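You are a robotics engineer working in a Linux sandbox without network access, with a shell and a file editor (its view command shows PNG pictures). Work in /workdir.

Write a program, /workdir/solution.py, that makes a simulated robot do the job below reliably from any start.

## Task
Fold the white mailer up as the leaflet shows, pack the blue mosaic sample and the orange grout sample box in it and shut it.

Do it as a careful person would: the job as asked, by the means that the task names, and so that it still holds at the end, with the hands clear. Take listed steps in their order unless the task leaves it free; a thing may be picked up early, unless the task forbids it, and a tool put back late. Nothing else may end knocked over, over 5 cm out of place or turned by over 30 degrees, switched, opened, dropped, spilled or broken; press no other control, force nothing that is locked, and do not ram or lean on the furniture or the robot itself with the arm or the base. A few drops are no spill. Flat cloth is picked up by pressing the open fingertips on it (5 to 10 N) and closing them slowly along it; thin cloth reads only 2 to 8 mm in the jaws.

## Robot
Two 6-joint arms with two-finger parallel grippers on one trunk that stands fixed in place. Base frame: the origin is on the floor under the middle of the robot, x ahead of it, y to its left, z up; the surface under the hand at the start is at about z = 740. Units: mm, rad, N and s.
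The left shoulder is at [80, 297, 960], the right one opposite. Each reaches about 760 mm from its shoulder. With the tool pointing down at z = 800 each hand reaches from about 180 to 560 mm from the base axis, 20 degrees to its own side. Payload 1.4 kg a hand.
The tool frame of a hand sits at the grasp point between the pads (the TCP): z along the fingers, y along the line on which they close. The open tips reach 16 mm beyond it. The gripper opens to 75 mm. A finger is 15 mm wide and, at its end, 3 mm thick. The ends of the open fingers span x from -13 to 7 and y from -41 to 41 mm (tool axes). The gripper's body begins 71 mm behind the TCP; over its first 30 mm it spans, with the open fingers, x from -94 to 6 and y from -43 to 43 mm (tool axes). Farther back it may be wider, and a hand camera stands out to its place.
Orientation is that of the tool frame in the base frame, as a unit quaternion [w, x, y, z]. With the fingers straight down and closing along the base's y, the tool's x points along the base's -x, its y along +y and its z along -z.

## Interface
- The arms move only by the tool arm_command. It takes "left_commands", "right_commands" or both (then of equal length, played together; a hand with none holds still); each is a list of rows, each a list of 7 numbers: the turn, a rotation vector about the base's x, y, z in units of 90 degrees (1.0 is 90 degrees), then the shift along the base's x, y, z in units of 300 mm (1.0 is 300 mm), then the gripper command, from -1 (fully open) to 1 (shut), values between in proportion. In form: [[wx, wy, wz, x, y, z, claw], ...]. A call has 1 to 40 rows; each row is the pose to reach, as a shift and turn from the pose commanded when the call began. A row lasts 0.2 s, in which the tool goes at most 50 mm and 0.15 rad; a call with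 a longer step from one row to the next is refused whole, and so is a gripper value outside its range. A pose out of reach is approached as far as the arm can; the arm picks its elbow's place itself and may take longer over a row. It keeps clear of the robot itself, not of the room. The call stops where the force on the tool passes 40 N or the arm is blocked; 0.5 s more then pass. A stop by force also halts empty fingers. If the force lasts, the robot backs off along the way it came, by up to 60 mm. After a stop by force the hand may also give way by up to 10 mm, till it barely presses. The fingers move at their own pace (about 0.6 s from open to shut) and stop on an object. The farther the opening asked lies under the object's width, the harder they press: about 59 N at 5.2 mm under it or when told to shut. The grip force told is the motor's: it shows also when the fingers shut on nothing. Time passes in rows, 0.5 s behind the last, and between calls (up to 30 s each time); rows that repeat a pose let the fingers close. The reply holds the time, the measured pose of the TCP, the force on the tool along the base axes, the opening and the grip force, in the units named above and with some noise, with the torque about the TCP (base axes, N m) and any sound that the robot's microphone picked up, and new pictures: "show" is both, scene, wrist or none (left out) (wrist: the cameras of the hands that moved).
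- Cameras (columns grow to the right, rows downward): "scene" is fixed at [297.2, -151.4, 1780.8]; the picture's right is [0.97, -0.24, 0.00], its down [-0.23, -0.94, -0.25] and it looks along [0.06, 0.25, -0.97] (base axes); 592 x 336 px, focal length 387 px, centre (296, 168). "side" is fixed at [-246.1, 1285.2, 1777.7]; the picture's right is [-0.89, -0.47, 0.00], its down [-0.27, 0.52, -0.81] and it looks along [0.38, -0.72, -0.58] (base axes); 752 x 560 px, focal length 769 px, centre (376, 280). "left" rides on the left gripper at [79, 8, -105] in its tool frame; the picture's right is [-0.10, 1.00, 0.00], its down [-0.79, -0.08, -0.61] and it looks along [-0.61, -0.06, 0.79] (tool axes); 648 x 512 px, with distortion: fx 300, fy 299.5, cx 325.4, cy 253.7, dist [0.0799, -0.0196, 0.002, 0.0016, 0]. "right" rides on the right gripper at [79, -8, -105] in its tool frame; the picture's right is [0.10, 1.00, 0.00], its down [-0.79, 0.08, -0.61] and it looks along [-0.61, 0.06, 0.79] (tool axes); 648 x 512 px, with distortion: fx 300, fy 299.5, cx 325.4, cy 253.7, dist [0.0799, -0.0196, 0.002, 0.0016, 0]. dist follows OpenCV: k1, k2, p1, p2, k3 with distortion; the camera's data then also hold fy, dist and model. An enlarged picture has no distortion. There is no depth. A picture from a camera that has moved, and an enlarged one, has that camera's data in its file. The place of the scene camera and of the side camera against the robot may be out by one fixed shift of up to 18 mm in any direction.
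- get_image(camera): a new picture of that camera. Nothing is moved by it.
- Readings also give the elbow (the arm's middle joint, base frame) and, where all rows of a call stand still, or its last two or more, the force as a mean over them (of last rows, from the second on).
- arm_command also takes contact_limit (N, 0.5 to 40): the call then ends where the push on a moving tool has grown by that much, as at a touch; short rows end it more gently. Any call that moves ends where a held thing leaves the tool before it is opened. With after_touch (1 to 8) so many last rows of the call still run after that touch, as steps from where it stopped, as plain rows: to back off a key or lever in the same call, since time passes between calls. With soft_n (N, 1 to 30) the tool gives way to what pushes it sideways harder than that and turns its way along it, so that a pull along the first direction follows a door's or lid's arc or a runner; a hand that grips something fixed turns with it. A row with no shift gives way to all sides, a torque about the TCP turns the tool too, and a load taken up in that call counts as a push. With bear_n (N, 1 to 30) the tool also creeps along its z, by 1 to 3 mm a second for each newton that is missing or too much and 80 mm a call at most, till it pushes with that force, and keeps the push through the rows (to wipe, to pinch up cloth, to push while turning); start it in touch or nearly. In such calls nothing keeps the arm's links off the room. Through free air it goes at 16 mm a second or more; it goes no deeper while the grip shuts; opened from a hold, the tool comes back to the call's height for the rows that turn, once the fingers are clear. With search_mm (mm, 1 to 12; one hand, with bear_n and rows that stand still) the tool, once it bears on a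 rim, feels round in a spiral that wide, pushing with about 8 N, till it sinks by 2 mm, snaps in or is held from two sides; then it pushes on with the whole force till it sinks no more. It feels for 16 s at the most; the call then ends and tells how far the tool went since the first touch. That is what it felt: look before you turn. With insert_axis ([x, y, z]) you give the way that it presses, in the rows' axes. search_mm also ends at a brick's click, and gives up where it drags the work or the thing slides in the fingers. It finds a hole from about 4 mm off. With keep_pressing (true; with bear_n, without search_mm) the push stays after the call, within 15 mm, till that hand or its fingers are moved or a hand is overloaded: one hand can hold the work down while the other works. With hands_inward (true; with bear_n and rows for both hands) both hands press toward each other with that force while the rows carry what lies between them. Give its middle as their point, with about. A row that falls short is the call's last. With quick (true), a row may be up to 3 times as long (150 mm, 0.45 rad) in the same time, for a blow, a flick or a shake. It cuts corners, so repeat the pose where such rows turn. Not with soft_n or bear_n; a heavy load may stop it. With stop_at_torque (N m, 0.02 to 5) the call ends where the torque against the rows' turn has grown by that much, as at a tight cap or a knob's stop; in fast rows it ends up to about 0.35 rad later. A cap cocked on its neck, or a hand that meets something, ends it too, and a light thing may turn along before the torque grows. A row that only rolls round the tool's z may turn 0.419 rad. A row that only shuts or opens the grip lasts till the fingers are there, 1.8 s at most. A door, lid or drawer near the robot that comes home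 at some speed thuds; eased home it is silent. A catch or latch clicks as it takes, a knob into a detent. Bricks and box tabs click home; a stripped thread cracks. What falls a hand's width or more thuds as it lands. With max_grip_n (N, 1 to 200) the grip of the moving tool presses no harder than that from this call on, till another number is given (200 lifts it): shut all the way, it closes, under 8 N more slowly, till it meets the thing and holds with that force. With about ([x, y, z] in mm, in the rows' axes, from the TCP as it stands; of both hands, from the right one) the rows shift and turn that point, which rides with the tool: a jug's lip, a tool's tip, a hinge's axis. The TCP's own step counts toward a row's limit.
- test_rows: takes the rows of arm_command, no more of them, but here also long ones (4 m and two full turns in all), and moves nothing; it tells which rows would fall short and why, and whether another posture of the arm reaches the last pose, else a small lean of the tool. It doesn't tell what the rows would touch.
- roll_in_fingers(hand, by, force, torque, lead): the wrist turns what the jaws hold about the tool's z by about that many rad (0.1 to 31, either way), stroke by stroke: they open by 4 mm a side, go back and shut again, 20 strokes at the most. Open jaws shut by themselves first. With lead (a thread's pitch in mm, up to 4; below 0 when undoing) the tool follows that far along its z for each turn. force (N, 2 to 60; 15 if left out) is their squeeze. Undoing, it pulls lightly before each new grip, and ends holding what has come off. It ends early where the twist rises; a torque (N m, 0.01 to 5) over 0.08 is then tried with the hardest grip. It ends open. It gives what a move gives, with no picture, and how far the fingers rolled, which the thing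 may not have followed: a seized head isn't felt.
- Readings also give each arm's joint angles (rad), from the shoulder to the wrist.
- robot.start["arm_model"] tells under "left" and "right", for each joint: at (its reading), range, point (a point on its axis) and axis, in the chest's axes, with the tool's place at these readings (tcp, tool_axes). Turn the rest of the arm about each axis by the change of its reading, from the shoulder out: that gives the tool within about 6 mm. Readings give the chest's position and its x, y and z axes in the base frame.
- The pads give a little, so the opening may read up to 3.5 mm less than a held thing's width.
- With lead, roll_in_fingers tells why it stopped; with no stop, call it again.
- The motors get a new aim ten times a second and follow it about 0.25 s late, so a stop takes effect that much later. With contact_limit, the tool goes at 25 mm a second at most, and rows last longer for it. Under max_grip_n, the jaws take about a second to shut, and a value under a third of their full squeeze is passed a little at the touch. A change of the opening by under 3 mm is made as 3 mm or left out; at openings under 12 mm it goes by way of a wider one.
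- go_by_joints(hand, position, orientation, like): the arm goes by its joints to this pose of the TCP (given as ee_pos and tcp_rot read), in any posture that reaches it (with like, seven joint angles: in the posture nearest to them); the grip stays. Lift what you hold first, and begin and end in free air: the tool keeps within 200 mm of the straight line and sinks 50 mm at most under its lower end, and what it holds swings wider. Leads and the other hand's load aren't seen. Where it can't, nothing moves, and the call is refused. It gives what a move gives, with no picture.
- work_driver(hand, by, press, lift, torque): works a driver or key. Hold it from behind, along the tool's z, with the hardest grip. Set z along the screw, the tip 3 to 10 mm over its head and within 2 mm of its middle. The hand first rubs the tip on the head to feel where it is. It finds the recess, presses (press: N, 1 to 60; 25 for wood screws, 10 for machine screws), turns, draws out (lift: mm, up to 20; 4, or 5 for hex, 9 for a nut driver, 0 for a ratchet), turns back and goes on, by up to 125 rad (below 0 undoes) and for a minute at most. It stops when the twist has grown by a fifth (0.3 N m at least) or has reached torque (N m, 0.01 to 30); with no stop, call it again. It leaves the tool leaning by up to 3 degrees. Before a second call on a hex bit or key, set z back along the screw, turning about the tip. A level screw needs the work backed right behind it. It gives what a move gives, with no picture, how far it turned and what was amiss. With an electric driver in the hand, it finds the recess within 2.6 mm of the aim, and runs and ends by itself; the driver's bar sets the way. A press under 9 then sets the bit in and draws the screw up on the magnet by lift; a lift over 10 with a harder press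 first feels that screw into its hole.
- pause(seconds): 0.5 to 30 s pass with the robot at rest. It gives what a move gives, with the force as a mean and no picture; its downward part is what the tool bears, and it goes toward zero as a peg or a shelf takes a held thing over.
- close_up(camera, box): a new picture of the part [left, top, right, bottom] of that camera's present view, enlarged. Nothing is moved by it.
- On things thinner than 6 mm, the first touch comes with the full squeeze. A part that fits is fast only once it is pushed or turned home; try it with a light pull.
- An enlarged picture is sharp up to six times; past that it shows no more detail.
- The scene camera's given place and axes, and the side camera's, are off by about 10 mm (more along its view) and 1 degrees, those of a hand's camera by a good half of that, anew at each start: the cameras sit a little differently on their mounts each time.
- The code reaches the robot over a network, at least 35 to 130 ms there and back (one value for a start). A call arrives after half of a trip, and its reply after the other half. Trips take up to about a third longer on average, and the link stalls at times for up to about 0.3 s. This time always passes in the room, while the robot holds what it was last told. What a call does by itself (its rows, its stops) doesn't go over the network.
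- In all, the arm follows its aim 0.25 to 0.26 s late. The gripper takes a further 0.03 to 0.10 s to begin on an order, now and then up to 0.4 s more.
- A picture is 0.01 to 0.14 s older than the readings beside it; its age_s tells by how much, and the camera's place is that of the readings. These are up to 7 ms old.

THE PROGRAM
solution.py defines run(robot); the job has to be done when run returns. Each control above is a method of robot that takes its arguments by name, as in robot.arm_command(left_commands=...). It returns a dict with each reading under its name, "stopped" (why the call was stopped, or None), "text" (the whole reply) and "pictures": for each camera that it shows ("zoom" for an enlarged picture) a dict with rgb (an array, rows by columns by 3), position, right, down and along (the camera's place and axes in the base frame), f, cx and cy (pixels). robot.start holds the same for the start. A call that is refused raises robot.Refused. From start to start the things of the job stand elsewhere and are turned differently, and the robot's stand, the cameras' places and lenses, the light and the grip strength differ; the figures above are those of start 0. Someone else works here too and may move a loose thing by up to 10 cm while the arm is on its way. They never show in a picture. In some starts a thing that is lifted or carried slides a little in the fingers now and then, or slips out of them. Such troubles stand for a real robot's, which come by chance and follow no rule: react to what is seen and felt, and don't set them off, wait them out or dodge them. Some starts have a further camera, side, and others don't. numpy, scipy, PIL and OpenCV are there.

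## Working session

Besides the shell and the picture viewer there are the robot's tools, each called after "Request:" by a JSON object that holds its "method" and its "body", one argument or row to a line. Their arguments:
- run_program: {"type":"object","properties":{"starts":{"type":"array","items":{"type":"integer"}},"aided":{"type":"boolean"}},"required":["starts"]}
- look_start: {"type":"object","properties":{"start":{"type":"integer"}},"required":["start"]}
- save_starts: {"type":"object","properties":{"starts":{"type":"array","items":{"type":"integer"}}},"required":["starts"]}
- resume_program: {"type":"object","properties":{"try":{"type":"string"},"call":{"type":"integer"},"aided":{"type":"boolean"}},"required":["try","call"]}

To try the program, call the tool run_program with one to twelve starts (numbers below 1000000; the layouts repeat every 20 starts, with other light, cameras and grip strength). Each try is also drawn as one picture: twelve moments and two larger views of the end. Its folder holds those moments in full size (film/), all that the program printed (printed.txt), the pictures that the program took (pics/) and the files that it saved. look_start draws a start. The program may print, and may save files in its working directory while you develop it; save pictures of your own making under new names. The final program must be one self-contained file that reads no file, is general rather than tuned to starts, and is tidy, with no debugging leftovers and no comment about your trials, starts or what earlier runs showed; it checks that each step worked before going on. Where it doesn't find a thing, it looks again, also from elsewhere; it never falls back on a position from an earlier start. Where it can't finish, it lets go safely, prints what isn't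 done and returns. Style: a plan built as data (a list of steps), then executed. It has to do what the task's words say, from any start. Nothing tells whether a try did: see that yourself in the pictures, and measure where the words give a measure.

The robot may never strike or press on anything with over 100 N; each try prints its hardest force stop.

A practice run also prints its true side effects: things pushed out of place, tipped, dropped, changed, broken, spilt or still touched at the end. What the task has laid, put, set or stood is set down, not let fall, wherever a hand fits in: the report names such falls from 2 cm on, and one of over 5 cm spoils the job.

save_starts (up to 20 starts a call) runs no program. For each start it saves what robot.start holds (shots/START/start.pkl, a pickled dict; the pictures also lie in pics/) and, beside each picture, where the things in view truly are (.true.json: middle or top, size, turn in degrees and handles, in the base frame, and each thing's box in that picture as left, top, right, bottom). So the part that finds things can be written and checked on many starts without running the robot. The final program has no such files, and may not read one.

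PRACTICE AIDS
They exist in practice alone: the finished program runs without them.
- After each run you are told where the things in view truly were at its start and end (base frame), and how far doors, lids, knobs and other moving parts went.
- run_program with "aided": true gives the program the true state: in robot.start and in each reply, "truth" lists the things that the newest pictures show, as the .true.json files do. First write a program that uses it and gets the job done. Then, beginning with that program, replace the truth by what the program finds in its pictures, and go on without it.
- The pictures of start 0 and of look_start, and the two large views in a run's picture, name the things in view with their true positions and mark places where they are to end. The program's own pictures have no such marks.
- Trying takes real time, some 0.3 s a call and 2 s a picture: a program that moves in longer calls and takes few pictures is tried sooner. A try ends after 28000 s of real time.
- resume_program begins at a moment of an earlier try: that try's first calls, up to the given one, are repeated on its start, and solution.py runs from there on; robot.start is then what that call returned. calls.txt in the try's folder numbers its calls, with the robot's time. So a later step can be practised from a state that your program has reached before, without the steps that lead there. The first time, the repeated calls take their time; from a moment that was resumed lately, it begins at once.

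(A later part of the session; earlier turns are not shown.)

```bash
cd /workdir/dev; cat core.py vis.py rig.py box.py
```

```text
import math
import re
from collections import namedtuple
from contextlib import suppress
from itertools import product
import numpy as np
import cv2
from scipy.ndimage import map_coordinates
from scipy.spatial.distance import cdist
from scipy.spatial.transform import Rotation

# ---------------------------------------------------------------- geometry

def vec(*a):
    return np.array(a, float)


def unit(v):
    v = np.asarray(v, float)
    return v / np.linalg.norm(v)


def cross(a, b):
    return vec(a[1] * b[2] - a[2] * b[1], a[2] * b[0] - a[0] * b[2], a[0] * b[1] - a[1] * b[0])


def rot(w):
    return cv2.Rodrigues(np.asarray(w, float))[0]


def rotvec(R):
    return Rotation.from_matrix(R).as_rotvec()


def rx(deg):
    return rot([math.radians(deg), 0, 0])


def ry(deg):
    return rot([0, math.radians(deg), 0])


def rz(deg):
    return rot([0, 0, math.radians(deg)])


def sind(deg):
    return math.sin(math.radians(deg))


def cosd(deg):
    return math.cos(math.radians(deg))


def frame(z, x):
    """Tool axes with the fingers along z and the camera's side toward x."""
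    z = unit(z)
    x = unit(np.asarray(x, float) - z * np.dot(x, z))
    return np.column_stack([x, cross(z, x), z])


# ---------------------------------------------------------------- the arms

TIP = 16.0
TABLE = 740.0
SHOULDER = {"left": vec(60, 300, 960), "right": vec(60, -300, 960)}
Q_MIN = vec(-2.58, -1.535, 0.40, -1.535, -1.535, -2.059)
Q_MAX = vec(2.58, 2.059, 3.054, 1.535, 1.535, 2.059)
FLANGE = np.array([[0, 0, 1.0], [0, 1, 0], [-1, 0, 0]])
STIFFNESS = vec(80, 80, 80, 10, 10, 10)
DEAD_BAND = vec(0.0045, 0.014, 0.011, 0.009, 0.009, 0.007)
SAG = vec(0, -0.003, 0, -0.002, -0.001, 0)


def chain(side, q):
    """Fingertip, tool axes, and each joint's point and axis."""
    R = rot([0, 0, q[0]])
    across = R[:, 1]
    shoulder = SHOULDER[side] + 20 * R[:, 0]
    elbow = shoulder + R @ rot([0, q[1], 0]) @ vec(0, 0, 264)
    wrist = elbow + R @ rot([0, q[1] + q[2] - math.pi / 2, 0]) @ vec(245, 0, 60)
    R = R @ rot([0, q[1] + q[2] + q[3] - math.pi / 2, 0])
    centre, yaw_axis = wrist + 74 * R[:, 0], R[:, 2]
    R = R @ rot([0, 0, q[4]]) @ rot([q[5], 0, 0]) @ FLANGE
    points = np.array([SHOULDER[side], shoulder, elbow, wrist, centre, centre])
    axes = np.array([vec(0, 0, 1), across, across, across, yaw_axis, R[:, 2]])
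    return centre + R @ vec(44, 0, 166.3 + TIP), R, points, axes


def solve(side, tip, R):
    """Joint angles that put the fingertip there, or None."""
    w = tip - R @ vec(44, 0, 166.3 + TIP) - SHOULDER[side]
    q1 = math.atan2(w[1], w[0])
    local = rot([0, 0, -q1]) @ R
    q5 = math.asin(np.clip(local[1, 2], -1, 1))
    pitch = math.atan2(-local[2, 2], local[0, 2])
    r, h = math.hypot(w[0], w[1]) - 20 - 74 * math.cos(pitch), w[2] + 74 * math.sin(pitch)
    fore = math.hypot(245, 60)
    c = (r * r + h * h - 264 ** 2 - fore ** 2) / (2 * 264 * fore)
    if abs(c) > 1:
        return None
    bend = math.acos(c)
    q2 = math.atan2(r, h) - math.atan2(fore * math.sin(bend), 264 + fore * math.cos(bend))
    q3 = bend + math.atan2(60, 245)
    q4 = (pitch - q2 - q3 + 1.5 * math.pi) % (2 * math.pi) - math.pi
    roll = (rot([0, pitch, 0]) @ rot([0, 0, q5])).T @ local @ FLANGE.T
    return vec(q1, q2, q3, q4, q5, math.atan2(roll[2, 1], roll[1, 1]))


def slack(q):
    """How far (rad) a posture is from the nearest joint limit."""
    return -9.0 if q is None else min((q - Q_MIN).min(), (Q_MAX - q).min())


def jacobian(side, q):
    tip, _, points, axes = chain(side, q)
    return np.vstack([np.cross(axes, tip - points).T, axes.T])


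def gravity_torque(side, q):
    tip, R, P, A = chain(side, q)
    centres = np.array([(P[1] + P[2]) / 2, (P[2] + P[3]) / 2, (P[3] + P[4]) / 2, P[4], tip + R @ vec(-40, 0, -100)])
    weights = vec(1.47, 0.98, 0.47, 0.4, 0.72) * 9.81e-3
    torque = np.zeros(6)
    for j in range(1, 6):
        arm = weights[j - 1:] @ (centres[j - 1:] - P[j])
        torque[j] = arm[0] * A[j][1] - arm[1] * A[j][0]
    return torque


# ---------------------------------------------------------------- cameras

def axes_of(pic):
    return Rotation.from_matrix(np.column_stack([pic["right"], pic["down"], pic["along"]])).as_matrix()


def project(pic, Q):
    """Pixels of points given in the camera's frame."""
    z = np.maximum(Q[..., 2], 1e-3)
    x, y = Q[..., 0] / z, Q[..., 1] / z
    if "dist" in pic:
        k1, k2, p1, p2, k3 = pic["dist"]
        r2 = np.minimum(x * x + y * y, 2.5)
        d = 1 + k1 * r2 + k2 * r2 ** 2 + k3 * r2 ** 3
        x, y = x * d + 2 * p1 * x * y + p2 * (r2 + 2 * x * x), y * d + p1 * (r2 + 2 * y * y) + 2 * p2 * x * y
    return np.stack([pic["cx"] + pic["f"] * x, pic["cy"] + pic.get("fy", pic["f"]) * y], -1)


def rays(pic, uv):
    K = np.array([[pic["f"], 0, pic["cx"]], [0, pic.get("fy", pic["f"]), pic["cy"]], [0, 0, 1.0]])
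    xy = cv2.undistortPoints(np.asarray(uv, float).reshape(-1, 1, 2), K, np.array(pic.get("dist", [0] * 5), float))
    return np.column_stack([xy.reshape(-1, 2), np.ones(len(xy))])


def sample(image, uv, order=1):
    return map_coordinates(image, [uv[..., 1] - 0.5, uv[..., 0] - 0.5], order=order, mode="nearest")


# ---------------------------------------------------------------- the hands

WIDE = 75.0
ERROR_PRIOR = vec(*[0] * 12, 0.6e-3, 1e-3, 10e-3, 3e-3, 0, 0, 0, 0, -0.006)
ERROR_SIGMA = vec(0.02, 0.02, 0.02, 0.05, 0.05, 0.06, 6, 6, 6, 0.008, 0.008, 0.008,
                  0.5e-3, 1e-3, 3e-3, 3e-3, 2, 2, 1.5, 0.003, 0.003)
PLAY = vec(0.0025, 0.0006, 0, 0, 0.0012, 0.001)
FLEX = vec(0.06, 0.06, 0.07, 0.08, 0.06, 0.06)


def rows_between(side, q0, q1):
    """How many rows a straight way in the joints needs."""
    fastest = 0
    poses = [chain(side, q0 + (q1 - q0) * t)[:2] for t in np.linspace(0, 1, 9 if np.abs(q1 - q0).max() > 0.1 else 2)]
    for (p0, R0), (p1, R1) in zip(poses, poses[1:]):
        shift = np.linalg.norm(p1 - p0 - TIP * (R1 - R0)[:, 2])
        fastest = max(fastest, shift / 44, np.linalg.norm(rotvec(R1 @ R0.T)) / 0.135)
    return max(1, math.ceil(fastest * (len(poses) - 1)))


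class Hand:
    """One arm: its readings, what it was last told, and how its readings err."""

    def __init__(self, side, start):
        self.side = side
        self.error = ERROR_PRIOR.copy()
        self.read(start)
        self.aim = self.q.copy()
        self.way = np.zeros(6)
        self.jaws = min(self.gap, WIDE)
        self.push = np.zeros(6)
        self.goal = self.pose()
        self.pic, (tip, R, _, _) = start["pictures"][side], chain(side, self.q)
        self.mount = R.T @ (self.pic["position"] - tip), R.T @ axes_of(self.pic)

    def read(self, reply):
        j, s = reply[self.side + "_joint angles"], (-1 if self.side == "left" else 1)
        q = vec(s * j[0], j[1], j[3], j[4], -s * (j[5] - math.pi / 2), s * j[6])
        self.q = q
        self.gap = reply[self.side + "_finger_gap"]
        self.grip = reply[self.side + "_grip_force"]
        self.force = np.array(reply[self.side + "_ft_force"], float)

    def drift(self, q, error):
        return error[:6] + vec(0, *error[12:16], 0) * gravity_torque(self.side, q)

    def model(self, q, give, error):
        """True fingertip pose for these motor angles."""
        tip, R, _, _ = chain(self.side, q + self.drift(q, error) - give)
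        tilt, foot = rot([*error[19:21], 0]), SHOULDER[self.side]
        return foot + error[16:19] + tilt @ (tip - foot), tilt @ R

    def lean(self):
        """How far the links trail their motors, by play and by bending under a push."""
        lag = self.aim - self.q
        return PLAY * np.tanh(lag / 0.003) + FLEX * (lag - np.clip(lag, SAG - DEAD_BAND, SAG + DEAD_BAND))

    def pose(self):
        return self.model(self.q, self.lean(), self.error)

    def felt(self):
        """The force with which the fingertip pushes, as the joints' lag shows it."""
        A = jacobian(self.side, self.q)[:3].T / 1000 / (STIFFNESS * DEAD_BAND)[:, None]
        return np.linalg.solve(A.T @ A + 0.01 * np.eye(3), A.T @ ((self.aim - self.q - SAG) / DEAD_BAND))

    def is_free(self):
        return not self.push.any() and (self.grip < 2 or self.gap < 0.8)

    def lens(self, error):
        return self.mount[0] + error[6:9], rot(error[9:12]) @ self.mount[1]

    def camera(self):
        (tip, R), (p, C) = self.pose(), self.lens(self.error)
        return tip + R @ p, R @ C

    def posture(self, tip, R):
        """Motor angles for a true fingertip pose, or None."""
        tilt, foot = rot([*self.error[19:21], 0]), SHOULDER[self.side]
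        q = solve(self.side, foot + tilt.T @ (tip - foot - self.error[16:19]), tilt.T @ R)
        return None if q is None else q - self.drift(q, self.error)

    def rows(self, aims):
        """Rows of an arm command for a list of (joint aim, jaws)."""
        (p0, R0, _, _), rows = chain(self.side, self.aim), []
        for q, jaws in aims:
            p, R, _, _ = chain(self.side, q)
            shift = p - p0 - TIP * (R - R0)[:, 2]
            rows.append(np.r_[rotvec(R @ R0.T) / (math.pi / 2), shift / 300, np.clip(1 - 2 * jaws / WIDE, -1, 1)].tolist())
        return rows


class Trouble(Exception):
    pass


class Rig:
    """Both hands, moved along true fingertip paths in spite of soft, sticky joints."""

    def __init__(self, robot):
        self.robot = robot
        self.reply, self.clicks = robot.start, 0
        self.hands = {side: Hand(side, robot.start) for side in SHOULDER}

    def call(self, name, **args):
        try:
            self.reply = getattr(self.robot, name)(**args)
        except self.robot.Refused as refusal:
            raise Trouble("a call was refused: %s" % refusal)
        self.clicks += sum(line.count("click") for line in self.reply["text"].splitlines() if line.startswith("heard"))
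        if "left_ee_pos" in self.reply:
            for hand in self.hands.values():
                hand.read(self.reply)
        return self.reply

    def send(self, aims, tries=5, **options):
        """Plays lists of (joint aim, jaws), one list for each moving hand; card that slides off a finger does not end them."""
        count = max(len(a) for a in aims.values())
        aims = {s: a + [a[-1]] * (count - len(a)) for s, a in aims.items()}
        steps = {s: [] for s in aims}
        last = {s: self.hands[s].aim for s in aims}
        for k in range(count):
            parts = max(rows_between(s, last[s], a[k][0]) for s, a in aims.items())
            for s, a in aims.items():
                steps[s] += [(last[s] + (a[k][0] - last[s]) * (i + 1) / parts, a[k][1]) for i in range(parts)]
                last[s] = a[k][0]
        total = len(next(iter(steps.values())))
        for first in range(0, total, 40):
            args = {s + "_commands": self.hands[s].rows(a[first:first + 40]) for s, a in steps.items()}
            reply = self.call("arm_command", **args, **(options if first + 40 >= total else {}))
            halted = reply["stopped"] or ("short" in reply["text"] and reply["text"])
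            for s, a in steps.items():
                hand = self.hands[s]
                hand.aim, hand.jaws = a[first:first + 40][-1]
                if halted:
                    hand.aim = hand.q.copy()
            if halted and "left the tool" in halted and tries:
                row = re.search(r"row (\d+)", reply["text"])
                done = min(first + int(row[1]) - 1, total - 1) if row else first
                return self.send({s: a[done:] for s, a in steps.items()}, tries - 1, **options)
            if halted:
                for s in steps:
                    self.hands[s].goal, self.hands[s].push = self.hands[s].pose(), np.zeros(6)
                raise Trouble("the arm was stopped: " + halted)

    def aims_along(self, side, stops, step=30.0, turn=7.0):
        """Joint aims through stops (tip, axes, jaws, push); None keeps the last value."""
        hand = self.hands[side]
        (tip0, R0), jaws, push0 = hand.goal, hand.jaws, hand.push
        q0, out = hand.q, []
        for stop in stops:
            tip, R, jaws, push = [b if a is None else a for a, b in zip([*stop, None, None, None], (tip0, R0, jaws, push0))]
            push, w = np.r_[push, 0, 0, 0, 0, 0][:6], rotvec(R @ R0.T)
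            n = max(1, math.ceil(np.linalg.norm(tip - tip0) / step), math.ceil(math.degrees(np.linalg.norm(w)) / turn),
                    math.ceil(np.linalg.norm((push - push0)[:3]) / 4))
            for t in np.arange(1, n + 1) / n:
                q = hand.posture(tip0 + t * (tip - tip0), rot(t * w) @ R0)
                if slack(q) < 0:
                    raise Trouble("the %s hand cannot reach %s" % (side, np.round(tip)))
                hand.way = np.clip(hand.way + (q - q0) / 0.0015, -1, 1)
                free = q + SAG + (DEAD_BAND + PLAY) * hand.way
                lead = jacobian(side, q).T @ (push0 + t * (push - push0)) / 1000 * (1 + FLEX) / STIFFNESS
                while np.abs(lead).max() > 0.01 and trunk_room(arm_balls(side, free + lead, jaws), 27).min() < 0:
                    lead *= 0.9
                out.append((np.clip(free + lead, Q_MIN, Q_MAX), jaws))
                q0 = q
            tip0, R0, push0 = tip, R, push
        hand.goal, hand.push = (tip0, R0), push0
        return out

    def move(self, paths, step=30.0, turn=7.0, rest=1, **options):
        aims = {s: self.aims_along(s, stops, step, turn) for s, stops in paths.items()}
        self.send({s: a + [a[-1]] * rest for s, a in aims.items()}, **options)

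    def swing(self, side, postures, jaws=None, **options):
        """Goes by the joints through these postures, in free air."""
        hand, aims = self.hands[side], []
        for q0, q in zip([hand.q, *postures], postures):
            hand.way = np.clip((q - q0) / 0.0015, -1, 1)
            aims.append((q + SAG + DEAD_BAND * hand.way, hand.jaws if jaws is None else jaws))
        hand.goal, hand.push = hand.model(postures[-1], PLAY * hand.way, hand.error), np.zeros(6)
        self.send({side: aims + aims[-1:]}, **options)

    def settle(self, *sides, within=1.2, tries=3):
        """Trims the aim of free hands till their tips stand at the goal."""
        for _ in range(tries):
            aims = {}
            for s in sides:
                hand = self.hands[s]
                if np.linalg.norm(hand.pose()[0] - hand.goal[0]) < within:
                    continue
                miss = hand.posture(*hand.goal) - hand.posture(*hand.pose())
                way = np.sign(miss) * (np.abs(miss) * np.linalg.norm(jacobian(s, hand.q)[:3], axis=0) > 0.4)
                lead = way * np.maximum(way * (hand.aim - hand.q), 0.8 * DEAD_BAND + way * SAG)
                hand.way = np.where(way == 0, hand.way, way)
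                aims[s] = [(np.clip(np.where(way == 0, hand.aim, hand.q + miss + lead), Q_MIN, Q_MAX), hand.jaws)] * 2
            if not aims:
                return
            self.send(aims)

    def track(self, side, stops, most=8.0, **options):
        """Goes through the stops one by one, and pushes harder, by most newtons at most, where the tip falls behind."""
        hand, extra = self.hands[side], np.zeros(6)
        for tip, R, jaws, push in stops:
            self.move({side: [(tip, R, jaws, np.r_[push, 0, 0, 0][:6] + extra)]}, **{"rest": 0, **options})
            J = jacobian(side, hand.q)[:3]
            extra[:3] += np.linalg.solve(J / STIFFNESS @ J.T / 1000 + 0.8 * np.eye(3), hand.goal[0] - hand.pose()[0])
            extra *= most / max(most, np.linalg.norm(extra))
            self.peek("track %s" % np.round(extra[:3], 1), side)  #dev

    def anchor(self, side):
        """Takes the place where the hand stands as its goal."""
        hand = self.hands[side]
        hand.goal, hand.way = hand.pose(), np.zeros(6)

    def touch(self, side, way, far, force=5.0, step=1.5):
        """Feels along way till the tip meets something; returns whether it did."""
        hand = self.hands[side]
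        start, R = hand.goal
        for k in range(1, int(far / step) + 1):
            before = hand.pose()[0]
            self.move({side: [(start + way * step * k, R)]}, rest=0)
            if k > 1 and hand.felt() @ way > force and (hand.pose()[0] - before) @ way < 0.5 * step:
                self.anchor(side)
                return True
        return False


# ---------------------------------------------------------------- the mailer as hinged panels

def mailer_panels():
    """name: (parent, a point of its crease, the way from the crease to its far edge, outline on the flat blank)."""
    def band(a, b, half):
        return [(a, -half), (b, -half), (b, half), (a, half)]

    panels = {"floor": (None, (0, 0), (1, 0), band(-64, 64, 103)),
              "front": ("floor", (-64, 0), (-1, 0), band(-126.7, -64, 100)),
              "back": ("floor", (64, 0), (1, 0), band(64, 127, 100)),
              "lid": ("back", (127, 0), (1, 0), band(127, 251, 92)),
              "flap": ("lid", (251, 0), (1, 0), [(251, -87.5), (296, -87.5), (309.5, -73), (309.5, 73), (296, 87.5), (251, 87.5)])}
    ear = [(67.3, 100), (125, 100), (122.5, 135), (110.2, 159.5), (67.3, 159.5)]
    wing = [(129.5, 92), (245, 92), (227.5, 146), (183, 146), (165.8, 136.3), (147.5, 122.6), (135.2, 109.5)]
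    for side, s in (("left", 1), ("right", -1)):
        for name, parent, crease, outline in (
                ("front ear", "front", 100, [(-x, y) for x, y in ear]), ("back ear", "back", 100, ear), ("wing", "lid", 92, wing),
                ("outer", "floor", 103, [(-65.5, 103), (65.5, 103), (65.5, 166), (-65.5, 166)]),
                ("top", side + " outer", 166, [(-62, 166), (62, 166), (62, 173), (-62, 173)]),
                ("inner", side + " top", 173, [(-61.5, 173), (61.5, 173), (58.2, 233.6), (-58.2, 233.6)])):
            panels[side + " " + name] = (parent, (0, s * crease), (0, s), [(x, s * y) for x, y in outline])
    return panels


PANELS = mailer_panels()
CARD = 3.0
UP, DOWN = vec(0, 0, 1), vec(0, 0, -1)


def folded(angles):
    """Each panel's turn and shift from the flat blank, in the mailer's frame."""
    frames = {"floor": (np.eye(3), np.zeros(3))}
    for name, (parent, point, way, _) in PANELS.items():
        if parent:
            R0, t0 = frames[parent]
            R, p = rot(cross(vec(*way, 0), UP) * math.radians(angles.get(name, 0))), vec(*point, 1.5)
            frames[name] = R0 @ R, t0 + R0 @ (p - R @ p)
    return frames


def half_planes(outline):
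    P = np.array(outline, float)
    N = (np.roll(P, -1, 0) - P)[:, ::-1] * [1, -1]
    N *= np.sign(((P - P.mean(0)) * N).sum(1))[:, None] / np.linalg.norm(N, axis=1)[:, None]
    return N, (N * P).sum(1)


BORDERS = {name: half_planes(panel[3]) for name, panel in PANELS.items()}


def panel_distance(name, frame_, points):
    Q = (points - frame_[1]) @ frame_[0]
    N, d = BORDERS[name]
    beside, above = (Q[:, :2] @ N.T - d).max(1), np.abs(Q[:, 2] - 1.5) - 1.5
    return np.hypot(np.maximum(beside, 0), np.maximum(above, 0)) + np.minimum(np.maximum(beside, above), 0)


# ---------------------------------------------------------------- the robot as balls

def beads(a, b, radius, count):
    return np.column_stack([np.linspace(a, b, count), np.full(count, radius)])


def finger_balls():
    balls = []
    for depth in (1.5, 4, 7, 10, 14, 18, 23, 28, 34, 41, 49, 58, 68):
        r = np.interp(depth, (0, 16, 36, 56, 66), (3, 6, 12, 22, 27)) / 2
        back = np.interp(depth, (0, 16, 36, 51, 66), (-6, -20, -41, -58, -96))
        balls.append(beads((back + r, r, -depth), (6 - r, r, -depth), r, math.ceil((6 - back) / r / 1.7)))
    return np.vstack(balls)


FINGER = finger_balls()
PALM = np.vstack([beads((-82, y, -96), (-6, y, -96), 14, 5) for y in (-30, -10, 10, 30)]
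                 + [beads((-44, 0, -125), (-44, 0, -200), 29, 5), beads((0, 0, -134), (65, 0, -134), 7, 6)])


def fingers(gap):
    finger = FINGER + [0, gap / 2, 0, 0]
    return np.vstack([finger, finger * [1, -1, 1, 1]])


def arm_balls(side, q, gap):
    """Balls (x, y, z, radius) that fill the hand and the arm; the two fingers come first."""
    tip, R, P, A = chain(side, q)
    tool = np.vstack([fingers(gap), PALM, [85, 8 if side == "left" else -8, -134, 22]])
    tool[:, :3] = tip + tool[:, :3] @ R.T
    return np.vstack([tool, beads(P[4] - 20 * A[4], P[4] + 65 * A[4], 30, 5),
                      beads(P[3], 0.6 * P[3] + 0.4 * P[4] + 40 * A[4], 32, 3), beads(P[3], P[2], 32, 9)])


def block_distance(points, low, high):
    d = np.maximum(vec(*low) - points, points - vec(*high))
    return np.linalg.norm(np.maximum(d, 0), axis=1) + np.minimum(d.max(1), 0)


def trunk_room(balls, wrist=15):
    return block_distance(balls[:, :3], (-100, -450, 795), (160, 450, 860)) - balls[:, 3] - np.where(balls[:, 3] < 30, 15, wrist)


class Mailer:
    """Where the mailer lies (x, y, heading), how far each crease is folded, and how far its left side is tilted up."""

    def __init__(self, place, angles=(), tilt=0.0):
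        self.place, self.angles, self.tilt = np.array(place, float), {**dict.fromkeys(PANELS, 0.0), **dict(angles)}, tilt

    def but(self, angles=(), **changes):
        return Mailer(**{**vars(self), **changes, "angles": {**self.angles, **dict(angles)}})

    def way(self, *v):
        return rz(self.place[2]) @ vec(*v)

    def at(self, *p):
        return vec(*self.place[:2], TABLE) + self.way(*p)

    def locate(self, point):
        return (point - self.at(0, 0, 0)) @ rz(self.place[2])

    def axes(self, x, y, spin):
        """Tool axes: the wrist leans x degrees toward the lid and y to the left; the camera is turned by spin from the lid's side."""
        return rz(self.place[2]) @ ry(x) @ rx(-y) @ frame(DOWN, (cosd(spin), sind(spin), 0))

    def frames(self):
        B, T, edge = rz(self.place[2]), rx(self.tilt), vec(0, -103 * np.sign(self.tilt), 1.5)
        return {name: (B @ T @ R, self.at(*(edge + T @ (t - edge)))) for name, (R, t) in folded(self.angles).items()}


class Crease:
    """Places and tool axes round a panel's crease; angles count from the panel lying flat."""

    def __init__(self, mailer, name):
        parent, point, way, outline = PANELS[name]
        R, t = mailer.frames()[parent]
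        self.width = ((np.array(outline) - point) @ way).max()
        self.stiffness = np.ptp(np.array(outline) @ np.abs(way[::-1])) * 0.0218
        self.origin, self.out, self.up = R @ vec(*point, 1.5) + t, R @ vec(*way, 0), R[:, 2]
        self.along = R @ vec(abs(way[1]), abs(way[0]), 0)

    def ray(self, angle):
        return self.out * cosd(angle) + self.up * sind(angle)

    def at(self, along, radius, angle=0, above=0):
        return self.origin + along * self.along + radius * self.ray(angle) + above * self.ray(angle + 90)

    def axes(self, roll, lean, flip):
        """Jaws across the crease: square to a panel at the angle roll, leaning along the crease."""
        y, z = flip * self.ray(roll), -cosd(lean) * self.ray(roll + 90) - sind(lean) * self.along
        return np.column_stack([cross(y, z), y, z])

    def locate(self, point):
        d = point - self.origin
        return d @ self.along, d @ self.out, d @ self.up

    def angle_of(self, way):
        return (math.degrees(math.atan2(way @ self.up, way @ self.out)) + 90) % 360 - 90
```

```bash
cd /workdir/dev; cat job.py eyes.py plan.py
```

```text
# ---------------------------------------------------------------- moving among the things

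OTHER = {"left": "right", "right": "left"}
SIGN = {"left": 1, "right": -1, "back": 1, "front": -1}
PARK = {"left": vec(0.9, -0.1, 1.5, 1.3, 0, 0), "right": vec(-0.9, -0.1, 1.5, 1.3, 0, 0)}
DEPTH = np.r_[-FINGER[:, 2], -FINGER[:, 2], np.full(len(PALM) + 18, 200.0)]
NO_PUSH = np.zeros(6)


def wrench(*loads):
    """The push of forces that act at offsets from the middle of the fingertips."""
    return np.r_[sum(f for _, f in loads), sum(cross(r, f) for r, f in loads)]


class Mover(Rig):
    """The robot with what it knows of the things on the table and of what its hands hold."""

    def __init__(self, robot):
        super().__init__(robot)
        self.mailer, self.samples, self.leaflet, self.board = Mailer((370, 130, 0)), {}, math.inf, None
        self.held = self.flap_hold = self.load = None
        self.dice = np.random.default_rng(0)

    def balls(self, side, q=None, jaws=None):
        hand = self.hands[side]
        q = hand.q if q is None else q
        return arm_balls(side, q + hand.drift(q, hand.error), hand.gap if jaws is None else jaws)

    def rooms(self, side, q, jaws, frames, other, touching=()):
        """The room that each ball of an arm has to each thing."""
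        balls = self.balls(side, q, jaws)
        P, r = balls[:, :3], balls[:, 3]
        rooms = {"table": P[:, 2] - TABLE - r,
                 "trunk": trunk_room(balls),
                 "leaflet": (self.leaflet - P[:, 0]) * 0.8 + (P[:, 2] - TABLE) * 0.6 - r}
        if self.board is not None:
            rooms["samples"] = block_distance(P, self.board - (90, 70, 50), self.board + (90, 70, 0)) - r
        if other is not None:
            rooms["other arm"] = (cdist(P, other[:, :3]) - other[:, 3]).min(1) - r - 15
        rooms.update({name: panel_distance(name, frame_, P) - r for name, frame_ in frames.items()})
        return {name: room + 1000 * (DEPTH < 200) if name in touching else room for name, room in rooms.items()}

    def margin(self, side, tip, R, jaws, mailer, touching=(), other=None):
        """How safely a hand can work in this pose, in mm; parts near the fingertips need less room."""
        q = self.hands[side].posture(tip, R)
        if slack(q) < 0:
            return -100 + 100 * max(slack(q), -1), "reach"
        scale, deep = np.clip(80 / DEPTH, 1, 4), DEPTH > 12
        rooms = self.rooms(side, q, jaws, mailer.frames(), other, touching)
        bend = math.pi + math.atan2(60, 245) - q[2], q[2] - 0.6
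        return min((100 * min(slack(q), *bend), "reach"), *(((room * scale)[deep].min(), name) for name, room in rooms.items()))

    def choose(self, side, options, poses, touching=(), enough=18):
        """The first option whose poses (tip, axes, jaws, mailer) leave enough room, else the roomiest."""
        best, other = (-1e9, None, None), self.balls(OTHER[side])
        for option in options:
            worst = (1e9, None)
            for pose in poses(*option):
                worst = min(worst, self.margin(side, *pose, touching, other))
                if worst[0] <= best[0]:
                    break
            if worst[0] > best[0]:
                best = (*worst, option)
            if best[0] >= enough:
                break
        if best[0] < -6:
            raise Trouble("the %s hand has no room to work (%s)" % (side, best[1]))
        self.chosen = best  #dev
        return best[2]

    def route(self, side, goal, jaws):
        """Postures that lead to the goal through free air."""
        hand, frames, other = self.hands[side], self.mailer.frames(), self.balls(OTHER[side])
        reach = vec(450, 450, 400, 260, 190, 110)

        def room(q):
            return min(r.min() for r in self.rooms(side, q, jaws, frames, other).values())

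        def length(a, b):
            return np.linalg.norm((b - a) * reach)

        ends = [(q, room(q) - 2) for q in (hand.q, goal)]

        def free(a, b, wanted):
            t, total = 0.0, length(a, b) + 1e-6
            while t < 1:
                q = a + t * (b - a)
                spare = room(q) - min(wanted, *(r + 0.03 * length(q, end) for end, r in ends))
                if spare < 0:
                    return False
                t += max(8, 0.8 * spare) / total
            return True

        for wanted in (28, 18, 10):
            if free(hand.q, goal, wanted):
                return [goal]
            shares, spreads = self.dice.uniform(-0.1, 1.1, (260, 1)), self.dice.uniform(0.1, 0.7, (260, 1))
            vias = hand.q + shares * (goal - hand.q) + spreads * (self.dice.normal(size=(260, 6)) * 0.6 + (0, -0.4, -0.5, 0, 0, 0))
            vias = sorted(np.clip(vias, Q_MIN + 0.15, Q_MAX - 0.15), key=lambda q: length(hand.q, q) + length(q, goal))
            firsts, lasts = [], []
            for q in (q for q in vias if q[2] > 0.7 and room(q) > wanted):
                first, last = free(hand.q, q, wanted), free(q, goal, wanted)
                if first and last:
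                    return [q, goal]
                for way in [[q, b] for b in lasts[:6] if first] + [[a, q] for a in firsts[:6] if last]:
                    if free(*way, wanted):
                        return way + [goal]
                firsts, lasts = firsts + [q] * first, lasts + [q] * last
        raise Trouble("the %s hand finds no free way" % side)

    def fly(self, side, tip, R, jaws, **options):
        q = self.hands[side].posture(tip, R)
        if slack(q) < 0:
            raise Trouble("the %s hand cannot reach %s" % (side, np.round(tip)))
        self.swing(side, self.route(side, q, max(jaws, self.hands[side].gap)), jaws, **options)
        self.hands[side].goal = tip, R

    def is_parked(self, side):
        return np.abs(self.hands[side].q - PARK[side]).max() < 0.1

    def park(self, side):
        if not self.is_parked(side):
            self.swing(side, self.route(side, PARK[side], self.hands[side].gap))

    def go(self, side, *stops, **options):
        self.move({side: stops}, **options)

    def wait(self, seconds):
        self.call("pause", seconds=seconds)

    def let_go(self, side, jaws, back):
        """Opens the jaws where they stand and draws the hand back by that vector."""
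        self.anchor(side)
        self.go(side, (None, None, jaws, NO_PUSH), rest=2)
        hand = self.hands[side]
        tip, R = hand.goal
        ends = [(tip + back, rot(share * cross(R[:, 2], DOWN)) @ R) for share in (0, 0.15, 0.3, 0.5)]
        self.go(side, next((end for end in ends if slack(hand.posture(*end)) > 0.03), (tip + back / 3, R)), step=20, rest=0)

    def withdraw(self, side):
        """Takes the hand off whatever it touches and parks it; a sample in it is set down first."""
        hand = self.hands[side]
        if self.load and self.load[0] == side and not hand.is_free():
            self.anchor(side)
            self.touch(side, DOWN, 150, step=3)
        rooms = self.rooms(side, hand.q, hand.gap, self.mailer.frames(), None)
        if not hand.is_free() or min(room.min() for room in rooms.values()) < 15:
            self.let_go(side, min(hand.gap + 14 * (hand.gap > 0.8), WIDE), 70 * unit(0.5 * UP - hand.pose()[1][:, 2]))
        self.forget(side)
        self.park(side)

    def forget(self, side):
        """Notes that this hand holds nothing any more."""
        self.held, self.flap_hold, self.load = (None if hold and hold[0] == side else hold for hold in (self.held, self.flap_hold, self.load))

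    def carry(self, side, name):
        """Notes how the hand holds a wall, so that its readings tell where the mailer is."""
        (tip, R), (F, t) = self.hands[side].pose(), self.mailer.frames()[name]
        self.held = side, name, R.T @ F, R.T @ (t - tip)

    def feel(self):
        """Updates the mailer's place from the hand that holds it."""
        side, name, F, t = self.held
        tip, R = self.hands[side].pose()
        _, point, way, _ = PANELS[name]
        F, t, hinge, along = R @ F, tip + R @ t, vec(*point, 1.5), cross(UP, vec(*way, 0))
        heading = math.degrees(math.atan2(cross(along, F @ along)[2], along @ F @ along))
        place = vec(*(F @ hinge + t - rz(heading) @ hinge)[:2], heading)
        angle = Crease(Mailer(place), name).angle_of(F @ vec(*way, 0))
        self.mailer = self.mailer.but({name: angle} if name == "front" else {}, place=place)
        return self.mailer

    def holding(self, mailer, press=0.0):
        """The holding hand's stop for that state of the mailer, bearing on the wall's foot with press."""
        _, name, F0, t0 = self.held
        (F, t), crease = mailer.frames()[name], Crease(mailer, name)
        R = F @ F0.T
        tip = t - R @ t0
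        spring = cross(crease.out, UP) * crease.stiffness * 40 * (name == "front")
        return tip, R, None, wrench((crease.at(0.7 * crease.locate(tip)[0], 0) - tip, press * DOWN)) + np.r_[0, 0, 0, spring]


# ---------------------------------------------------------------- looking

class Bench(Mover):
    """Keeps what is known of the things up to date from the pictures."""

    def __init__(self, robot):
        super().__init__(robot)
        self.cameras = {name: pic for name, pic in robot.start["pictures"].items() if name not in SHOULDER}
        self.corrections, self.attempt = {}, 0

    def covers(self, own=None):
        return np.vstack([cover(s, h.q + h.drift(h.q, h.error), h.gap, 2 if s == own else 7) for s, h in self.hands.items()])

    def view(self, name, pic):
        """A picture just taken by that camera, as a view."""
        if name in SHOULDER:
            return View(pic, *self.hands[name].camera(), self.covers(name), 1.2)
        shift, turn = self.corrections.get(name, (0, np.eye(3)))
        return View(pic, pic["position"] + shift, turn @ axes_of(pic), self.covers(), 2 if name in self.corrections else 4)

    def wrist_view(self, side):
        return self.view(side, self.call("get_image", camera=side)["pictures"][side])

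    def fixed_view(self, name, point, span):
        """An enlarged view that takes in so many mm round the point."""
        whole = self.view(name, self.cameras[name])
        half = whole.size / 2 * min(1, whole.pic["f"] * span / np.linalg.norm(point - whole.eye) / whole.size.min())
        middle = np.clip(whole.pixels(point), half, whole.size - half)
        box = [int(v) for v in (*(middle - half), *(middle + half))]
        return self.view(name, self.call("close_up", camera=name, box=box)["pictures"]["zoom"])

    def vantage(self, side, target, rate, far=265):
        """Takes a free hand to where its camera has the view of the target that rate(view) likes best."""
        hand, other, options = self.hands[side], self.balls(OTHER[side]), []
        offset, lens = hand.lens(hand.error)
        for around, slant, roll, share in self.dice.uniform((0, 0, 0, 0.85), (360, 45, 360, 1.15), (600, 4)):
            way = rz(around) @ ry(slant) @ UP
            eye, R = target + way * far * share, frame(-way, (cosd(roll), sind(roll), 0)) @ ry(14.5)
            tip = eye - R @ offset
            if len(options) < 25 and R[2, 2] < -0.6 and self.margin(side, tip, R, hand.gap, self.mailer, (), other)[0] > 22:
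                q = hand.posture(tip, R)
                balls = np.vstack([cover(side, q + hand.drift(q, hand.error), hand.gap, 2), other])
                options.append((rate(View(hand.pic, eye, R @ lens, balls, 1.2)), tip, R))
        if not options:
            raise Trouble("the %s hand finds no place to look from" % side)
        self.fly(side, *max(options, key=lambda option: option[0])[1:], hand.gap)
        return self.wrist_view(side)

    def inspect(self, side, fit, limits):
        """A view from where the doubts that are too great shrink most."""
        def rate(view):
            _, _, _, J = BLANK.leverage(view, fit.state)
            information = fit.information + BLANK.information(view, J, np.full(len(J), 0.3))[0]
            return -(np.diag(np.linalg.inv(information)) / limits ** 2).sum()

        return self.vantage(side, mailer_of(fit.state).at(15, 0, 60), rate)

    def look(self, expect=(), moved=4.0, still=False):
        """Finds the mailer anew; expect holds the likely angles of the creases that were just worked.

        Unless still, a free hand goes to look from nearby where the pictures leave a doubt."""
        prior = state_of((self.feel() if self.held else self.mailer).but(expect))
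        limits = vec(2.5, 2.5, 1, *[4.5 if name in expect else math.inf for name in NAMES[1:]])
        free = sorted((side for side, hand in self.hands.items() if hand.is_free()), key=self.is_parked)
        views = [self.fixed_view(name, self.mailer.at(40, 0, 70), 480) for name in self.corrections]
        views += [self.wrist_view(side) for side in free if not self.is_parked(side)]
        fit = BLANK.explain(views, prior, moved, expect)
        for side in [] if still else free[:1] * 2:
            if not fit.seen(least=40) or (fit.doubt > limits).any():
                views.append(self.inspect(side, fit, limits))
                fit = BLANK.explain(views, prior, moved, expect)
        self.looked(views, prior, moved, expect, fit)  #dev
        self.mailer = mailer_of(fit.state if fit.seen(least=25) else prior)
        if self.held:
            self.carry(*self.held[:2])
        elif free and not fit.seen(least=25):
            raise Trouble("the mailer is not seen")

    def approach(self, side, tip, R, jaws, **options):
        """Flies to a pose by the mailer and makes sure that it still lies where it was."""
        self.fly(side, tip, R, jaws, **options)
        if not self.held:
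            before = self.mailer.place
            self.look(still=True)
            if np.linalg.norm((self.mailer.place - before) * (1, 1, 2)) > 12:
                raise Trouble("the mailer has been moved")

    def seek_sample(self, side, name, middle):
        """Seeks a sample round that point, and then farther off."""
        kind = SAMPLES[name]
        kind.screen = self.mailer
        for shift in (0, 0, -150, 150):
            target = middle + vec(0, shift, 0)
            views = [self.vantage(side, target, lambda view: -np.linalg.norm((view.eye - target)[:2]), 340)]
            fit = kind.search(views + [self.fixed_view(camera, target, 450) for camera in self.corrections], target)
            self.spotted(name, views, target, fit)  #dev
            if fit.seen(least=45, share=0.6):
                self.samples[name] = fit.state
                return
        raise Trouble("the %s is not seen" % name)

    def spot_sample(self, side, name, prior):
        """Where the hand's camera shows a sample that should be near the prior; or None."""
        kind, view = SAMPLES[name], self.wrist_view(side)
        kind.screen = self.mailer
        fit = kind.fit([view], prior, 15, 8)
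        self.spotted(name, [view], prior, fit)  #dev
        return fit.state if fit.seen(least=18, share=0.5) else None


# ---------------------------------------------------------------- getting to know the scene

def blank_in(view, near, moved):
    """Where the flat blank seems to lie in this view; or None."""
    fit = BLANK.fit([view], state_of(Mailer(near)), moved)
    return fit.state[:3] if fit.seen(least=60, share=0.5) else None


def find_blank(bench):
    """Seeks the blank with the fixed cameras, then with the hands' cameras."""
    middle = bench.mailer.at(0, 0, 0)
    for name in [*bench.cameras, *SHOULDER]:
        if name in SHOULDER:
            view = bench.vantage(name, middle, lambda view: -np.linalg.norm((view.eye - middle)[:2]), 380)
            bench.park(name)
        else:
            view = bench.fixed_view(name, middle, 900)
        place = blank_in(view, bench.mailer.place, 90)
        if place is not None:
            return place
    raise Trouble("the flat mailer is not seen")


def pose_over_blank(bench, side):
    """A pose, chosen by chance, from which the hand's camera sees much of the blank."""
    mailer, (offset, lens) = bench.mailer, bench.hands[side].mount
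    for x, y, z, pitch, lean, roll in bench.dice.uniform((-90, -130, 65, -40, -35, -100), (90, 130, 125, 25, 35, 100), (3000, 6)):
        tip = mailer.at(x, y, z)
        bearing = math.degrees(math.atan2(*(tip - SHOULDER[side])[1::-1]))
        R = rz(bearing) @ ry(pitch) @ rx(lean) @ rz(roll) @ frame(DOWN, (-1, 0, 0))
        eye, along = tip + R @ offset, R @ lens[:, 2]
        hit = mailer.locate(eye + along * (TABLE - eye[2]) / along[2])
        if along[2] < -0.65 and abs(hit[1]) < 150 and -90 < hit[0] < 200 and bench.margin(side, tip, R, WIDE, mailer)[0] > 15:
            return tip, R
    raise Trouble("the %s hand cannot get over the blank" % side)


def calibrate(bench, _):
    """Finds the blank and learns from its outline how the arms' readings and the cameras' places err."""
    for side in SHOULDER:
        bench.park(side)
    first = find_blank(bench)
    bench.mailer, bench.corrections = Mailer(first), {}
    if math.isinf(bench.leaflet):
        bench.leaflet = max(bench.mailer.at(319, y, 0)[0] for y in (-80, 80))
    shots, watched = {}, blank_in(bench.fixed_view("scene", bench.mailer.at(90, 0, 0), 620), first, 20)
    for side in ("right", "left"):
        for _ in range(20):
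            bench.fly(side, *pose_over_blank(bench, side), WIDE)
            check = watched is not None and BLANK.fit([bench.fixed_view("scene", bench.mailer.at(90, 0, 0), 620)], state_of(Mailer(watched)), 3)
            if check and check.sought.sum() > 60 and (not check.seen(share=0.4) or np.abs(check.state[:3] - watched).max() > 5):
                raise Trouble("the blank has been moved")
            view = bench.wrist_view(side)
            view.doubt = 8
            seeming = BLANK.home_in([view], state_of(bench.mailer), 60 if len(shots.get(side, ())) < 3 else 20, 8)
            shot = shot_of(bench.hands[side], view.pic, seeming)
            if shot:
                shots.setdefault(side, []).append(shot)
                bench.mailer = Mailer(adjust(bench, shots, bench.mailer.place))
            bench.shot(side, shot, check)  #dev
            if len(shots.get(side, ())) == 8:
                break
        else:
            raise Trouble("the %s camera does not see the blank" % side)
        bench.park(side)
    bench.leaflet += bench.mailer.place[0] - first[0]
    for name in bench.cameras:
        view = bench.fixed_view(name, bench.mailer.at(90, 0, 0), 620)
        seeming = blank_in(view, bench.mailer.place, 25)
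        if seeming is not None:
            bench.corrections[name] = correction(view.pic, seeming, bench.mailer.place)
    bench.look()


def find_samples(bench, side):
    for name in SAMPLES:
        bench.seek_sample(side, name, vec(380, 190 * SIGN[side], TABLE + 10))
    bench.board = np.mean([state[[0, 1, 3]] for state in bench.samples.values()], 0) + 20 * UP


# ---------------------------------------------------------------- the plan

# hold: the hand that steadies the mailer during the step, and how it takes hold again should it have lost it.
Step = namedtuple("Step", "text hand action args hold", defaults=((), None))
BY_FRONT, BY_SIDE, BY_PIN = ("right", take_wall), ("left", take_side), ("left", pin_wall)
BLUE, ORANGE = SAMPLES

# Places are (x, y, heading) of the mailer's floor, chosen so that the hands reach what comes next.
PLAN = [
    Step("find the flat mailer", "left", calibrate),
    Step("find the samples", "right", find_samples),
    Step("lift a back ear", "left", pinch_ear, ("back",)),
    Step("raise the back wall", "left", raise_wall, ("back", 56, (446, 260, -13))),
    Step("crease the back wall", "right", bend_back_wall),
    Step("lift a front ear", "left", pinch_ear, ("front",)),
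    Step("raise the front wall", "left", raise_wall, ("front", 42, (400, 235, 10))),
    Step("hold the front wall upright", "right", take_wall, ((400, 225, 0),)),
    Step("fold the left back ear in", "left", fold_ear, ("back",), BY_FRONT),
    Step("fold the left front ear in", "left", fold_ear, ("front",), BY_FRONT),
    Step("stand the back wall upright", "left", stand_back_wall, (), BY_FRONT),
    Step("fold and lock the left side", "left", fold_side, (2,), BY_FRONT),
    Step("hold the left side", "left", hold_side),
    Step("turn the right ears to the right hand", "left", slide, ((395, 255, -2),), BY_SIDE),
    Step("fold the right back ear in", "right", fold_ear, ("back",), BY_SIDE),
    Step("fold the right front ear in", "right", fold_ear, ("front",), BY_SIDE),
    Step("turn the right side to the right hand", "left", slide, ((400, 235, 17),), BY_SIDE),
    Step("fold and lock the right side", "right", fold_side, (4,), BY_SIDE),
    Step("let go of the right side", "right", release),
    Step("slide the mailer to the samples", "left", slide, ((366, 98, 14),), BY_SIDE),
    Step("let go of the left side", "left", release),
    Step("pack the " + BLUE, "right", pack, (BLUE,)),
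    Step("pack the " + ORANGE, "right", pack, (ORANGE,)),
    Step("hold the left side", "left", take_side),
    Step("bring the tuck flap within reach", "left", slide, ((400, 215, 10),), BY_SIDE),
    Step("fold the tuck flap", "right", fold_flap, (), BY_SIDE),
    Step("bring the wings within reach", "left", slide, ((374, 100, 5),), BY_SIDE),
    Step("steady the lid from the right", "right", take_flap, (), BY_SIDE),
    Step("let go of the left side", "left", release),
    Step("fold the left wing", "left", fold_wing, (), ("right", take_flap)),
    Step("steady the lid from the left", "left", take_flap),
    Step("fold the right wing", "right", fold_wing, (), ("left", take_flap)),
    Step("let go of the lid", "left", leave_flap),
    Step("hold the mailer down", "left", pin_wall),
    Step("lead the wings in", "right", tip_lid, (), BY_PIN),
    Step("tuck the flap in and shut the lid", "right", shut_lid, (), BY_PIN),
]
ATTEMPTS = 4


def recover(bench, step):
    """After a trouble: frees the working hand, unless it still carries something, and looks how things stand."""
    hand = bench.hands[step.hand]
    if hand.gap > 1 and not hand.is_free() and (bench.load or step.hold and step.hold[0] == step.hand):
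        bench.anchor(step.hand)
    else:
        bench.withdraw(step.hand)
    if bench.corrections:
        bench.look(moved=10)


def prepare(bench, step):
    """Sees that the mailer is held as the step needs it and that an idle hand is out of the way."""
    if step.hold:
        side, take = step.hold
        if bench.hands[side].is_free() or (bench.hands[side].gap < 1 and take is not pin_wall):
            for each in SHOULDER:
                bench.withdraw(each)
            bench.look(moved=10)
            take(bench, side)
    if bench.hands[OTHER[step.hand]].is_free():
        bench.park(OTHER[step.hand])


def perform(bench, step):
    """Tries a step a few times; returns whether it worked."""
    for bench.attempt in range(ATTEMPTS):
        try:
            if bench.attempt:
                recover(bench, step)
            prepare(bench, step)
            step.action(bench, step.hand, *step.args)
            return True
        except Trouble as trouble:
            print("%s: %s" % (step.text, trouble))
    return False


def run(robot):
    bench, left = Bench(robot), list(PLAN)
    try:
        while left and perform(bench, left[0]):
            del left[0]
    finally:
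        for side in sorted(SHOULDER, key=lambda side: not bench.hands[side].is_free()):
            with suppress(Trouble):
                bench.withdraw(side)
        print("Not done: " + "; ".join(step.text for step in left) if left else "The mailer is folded, packed and shut.")
```

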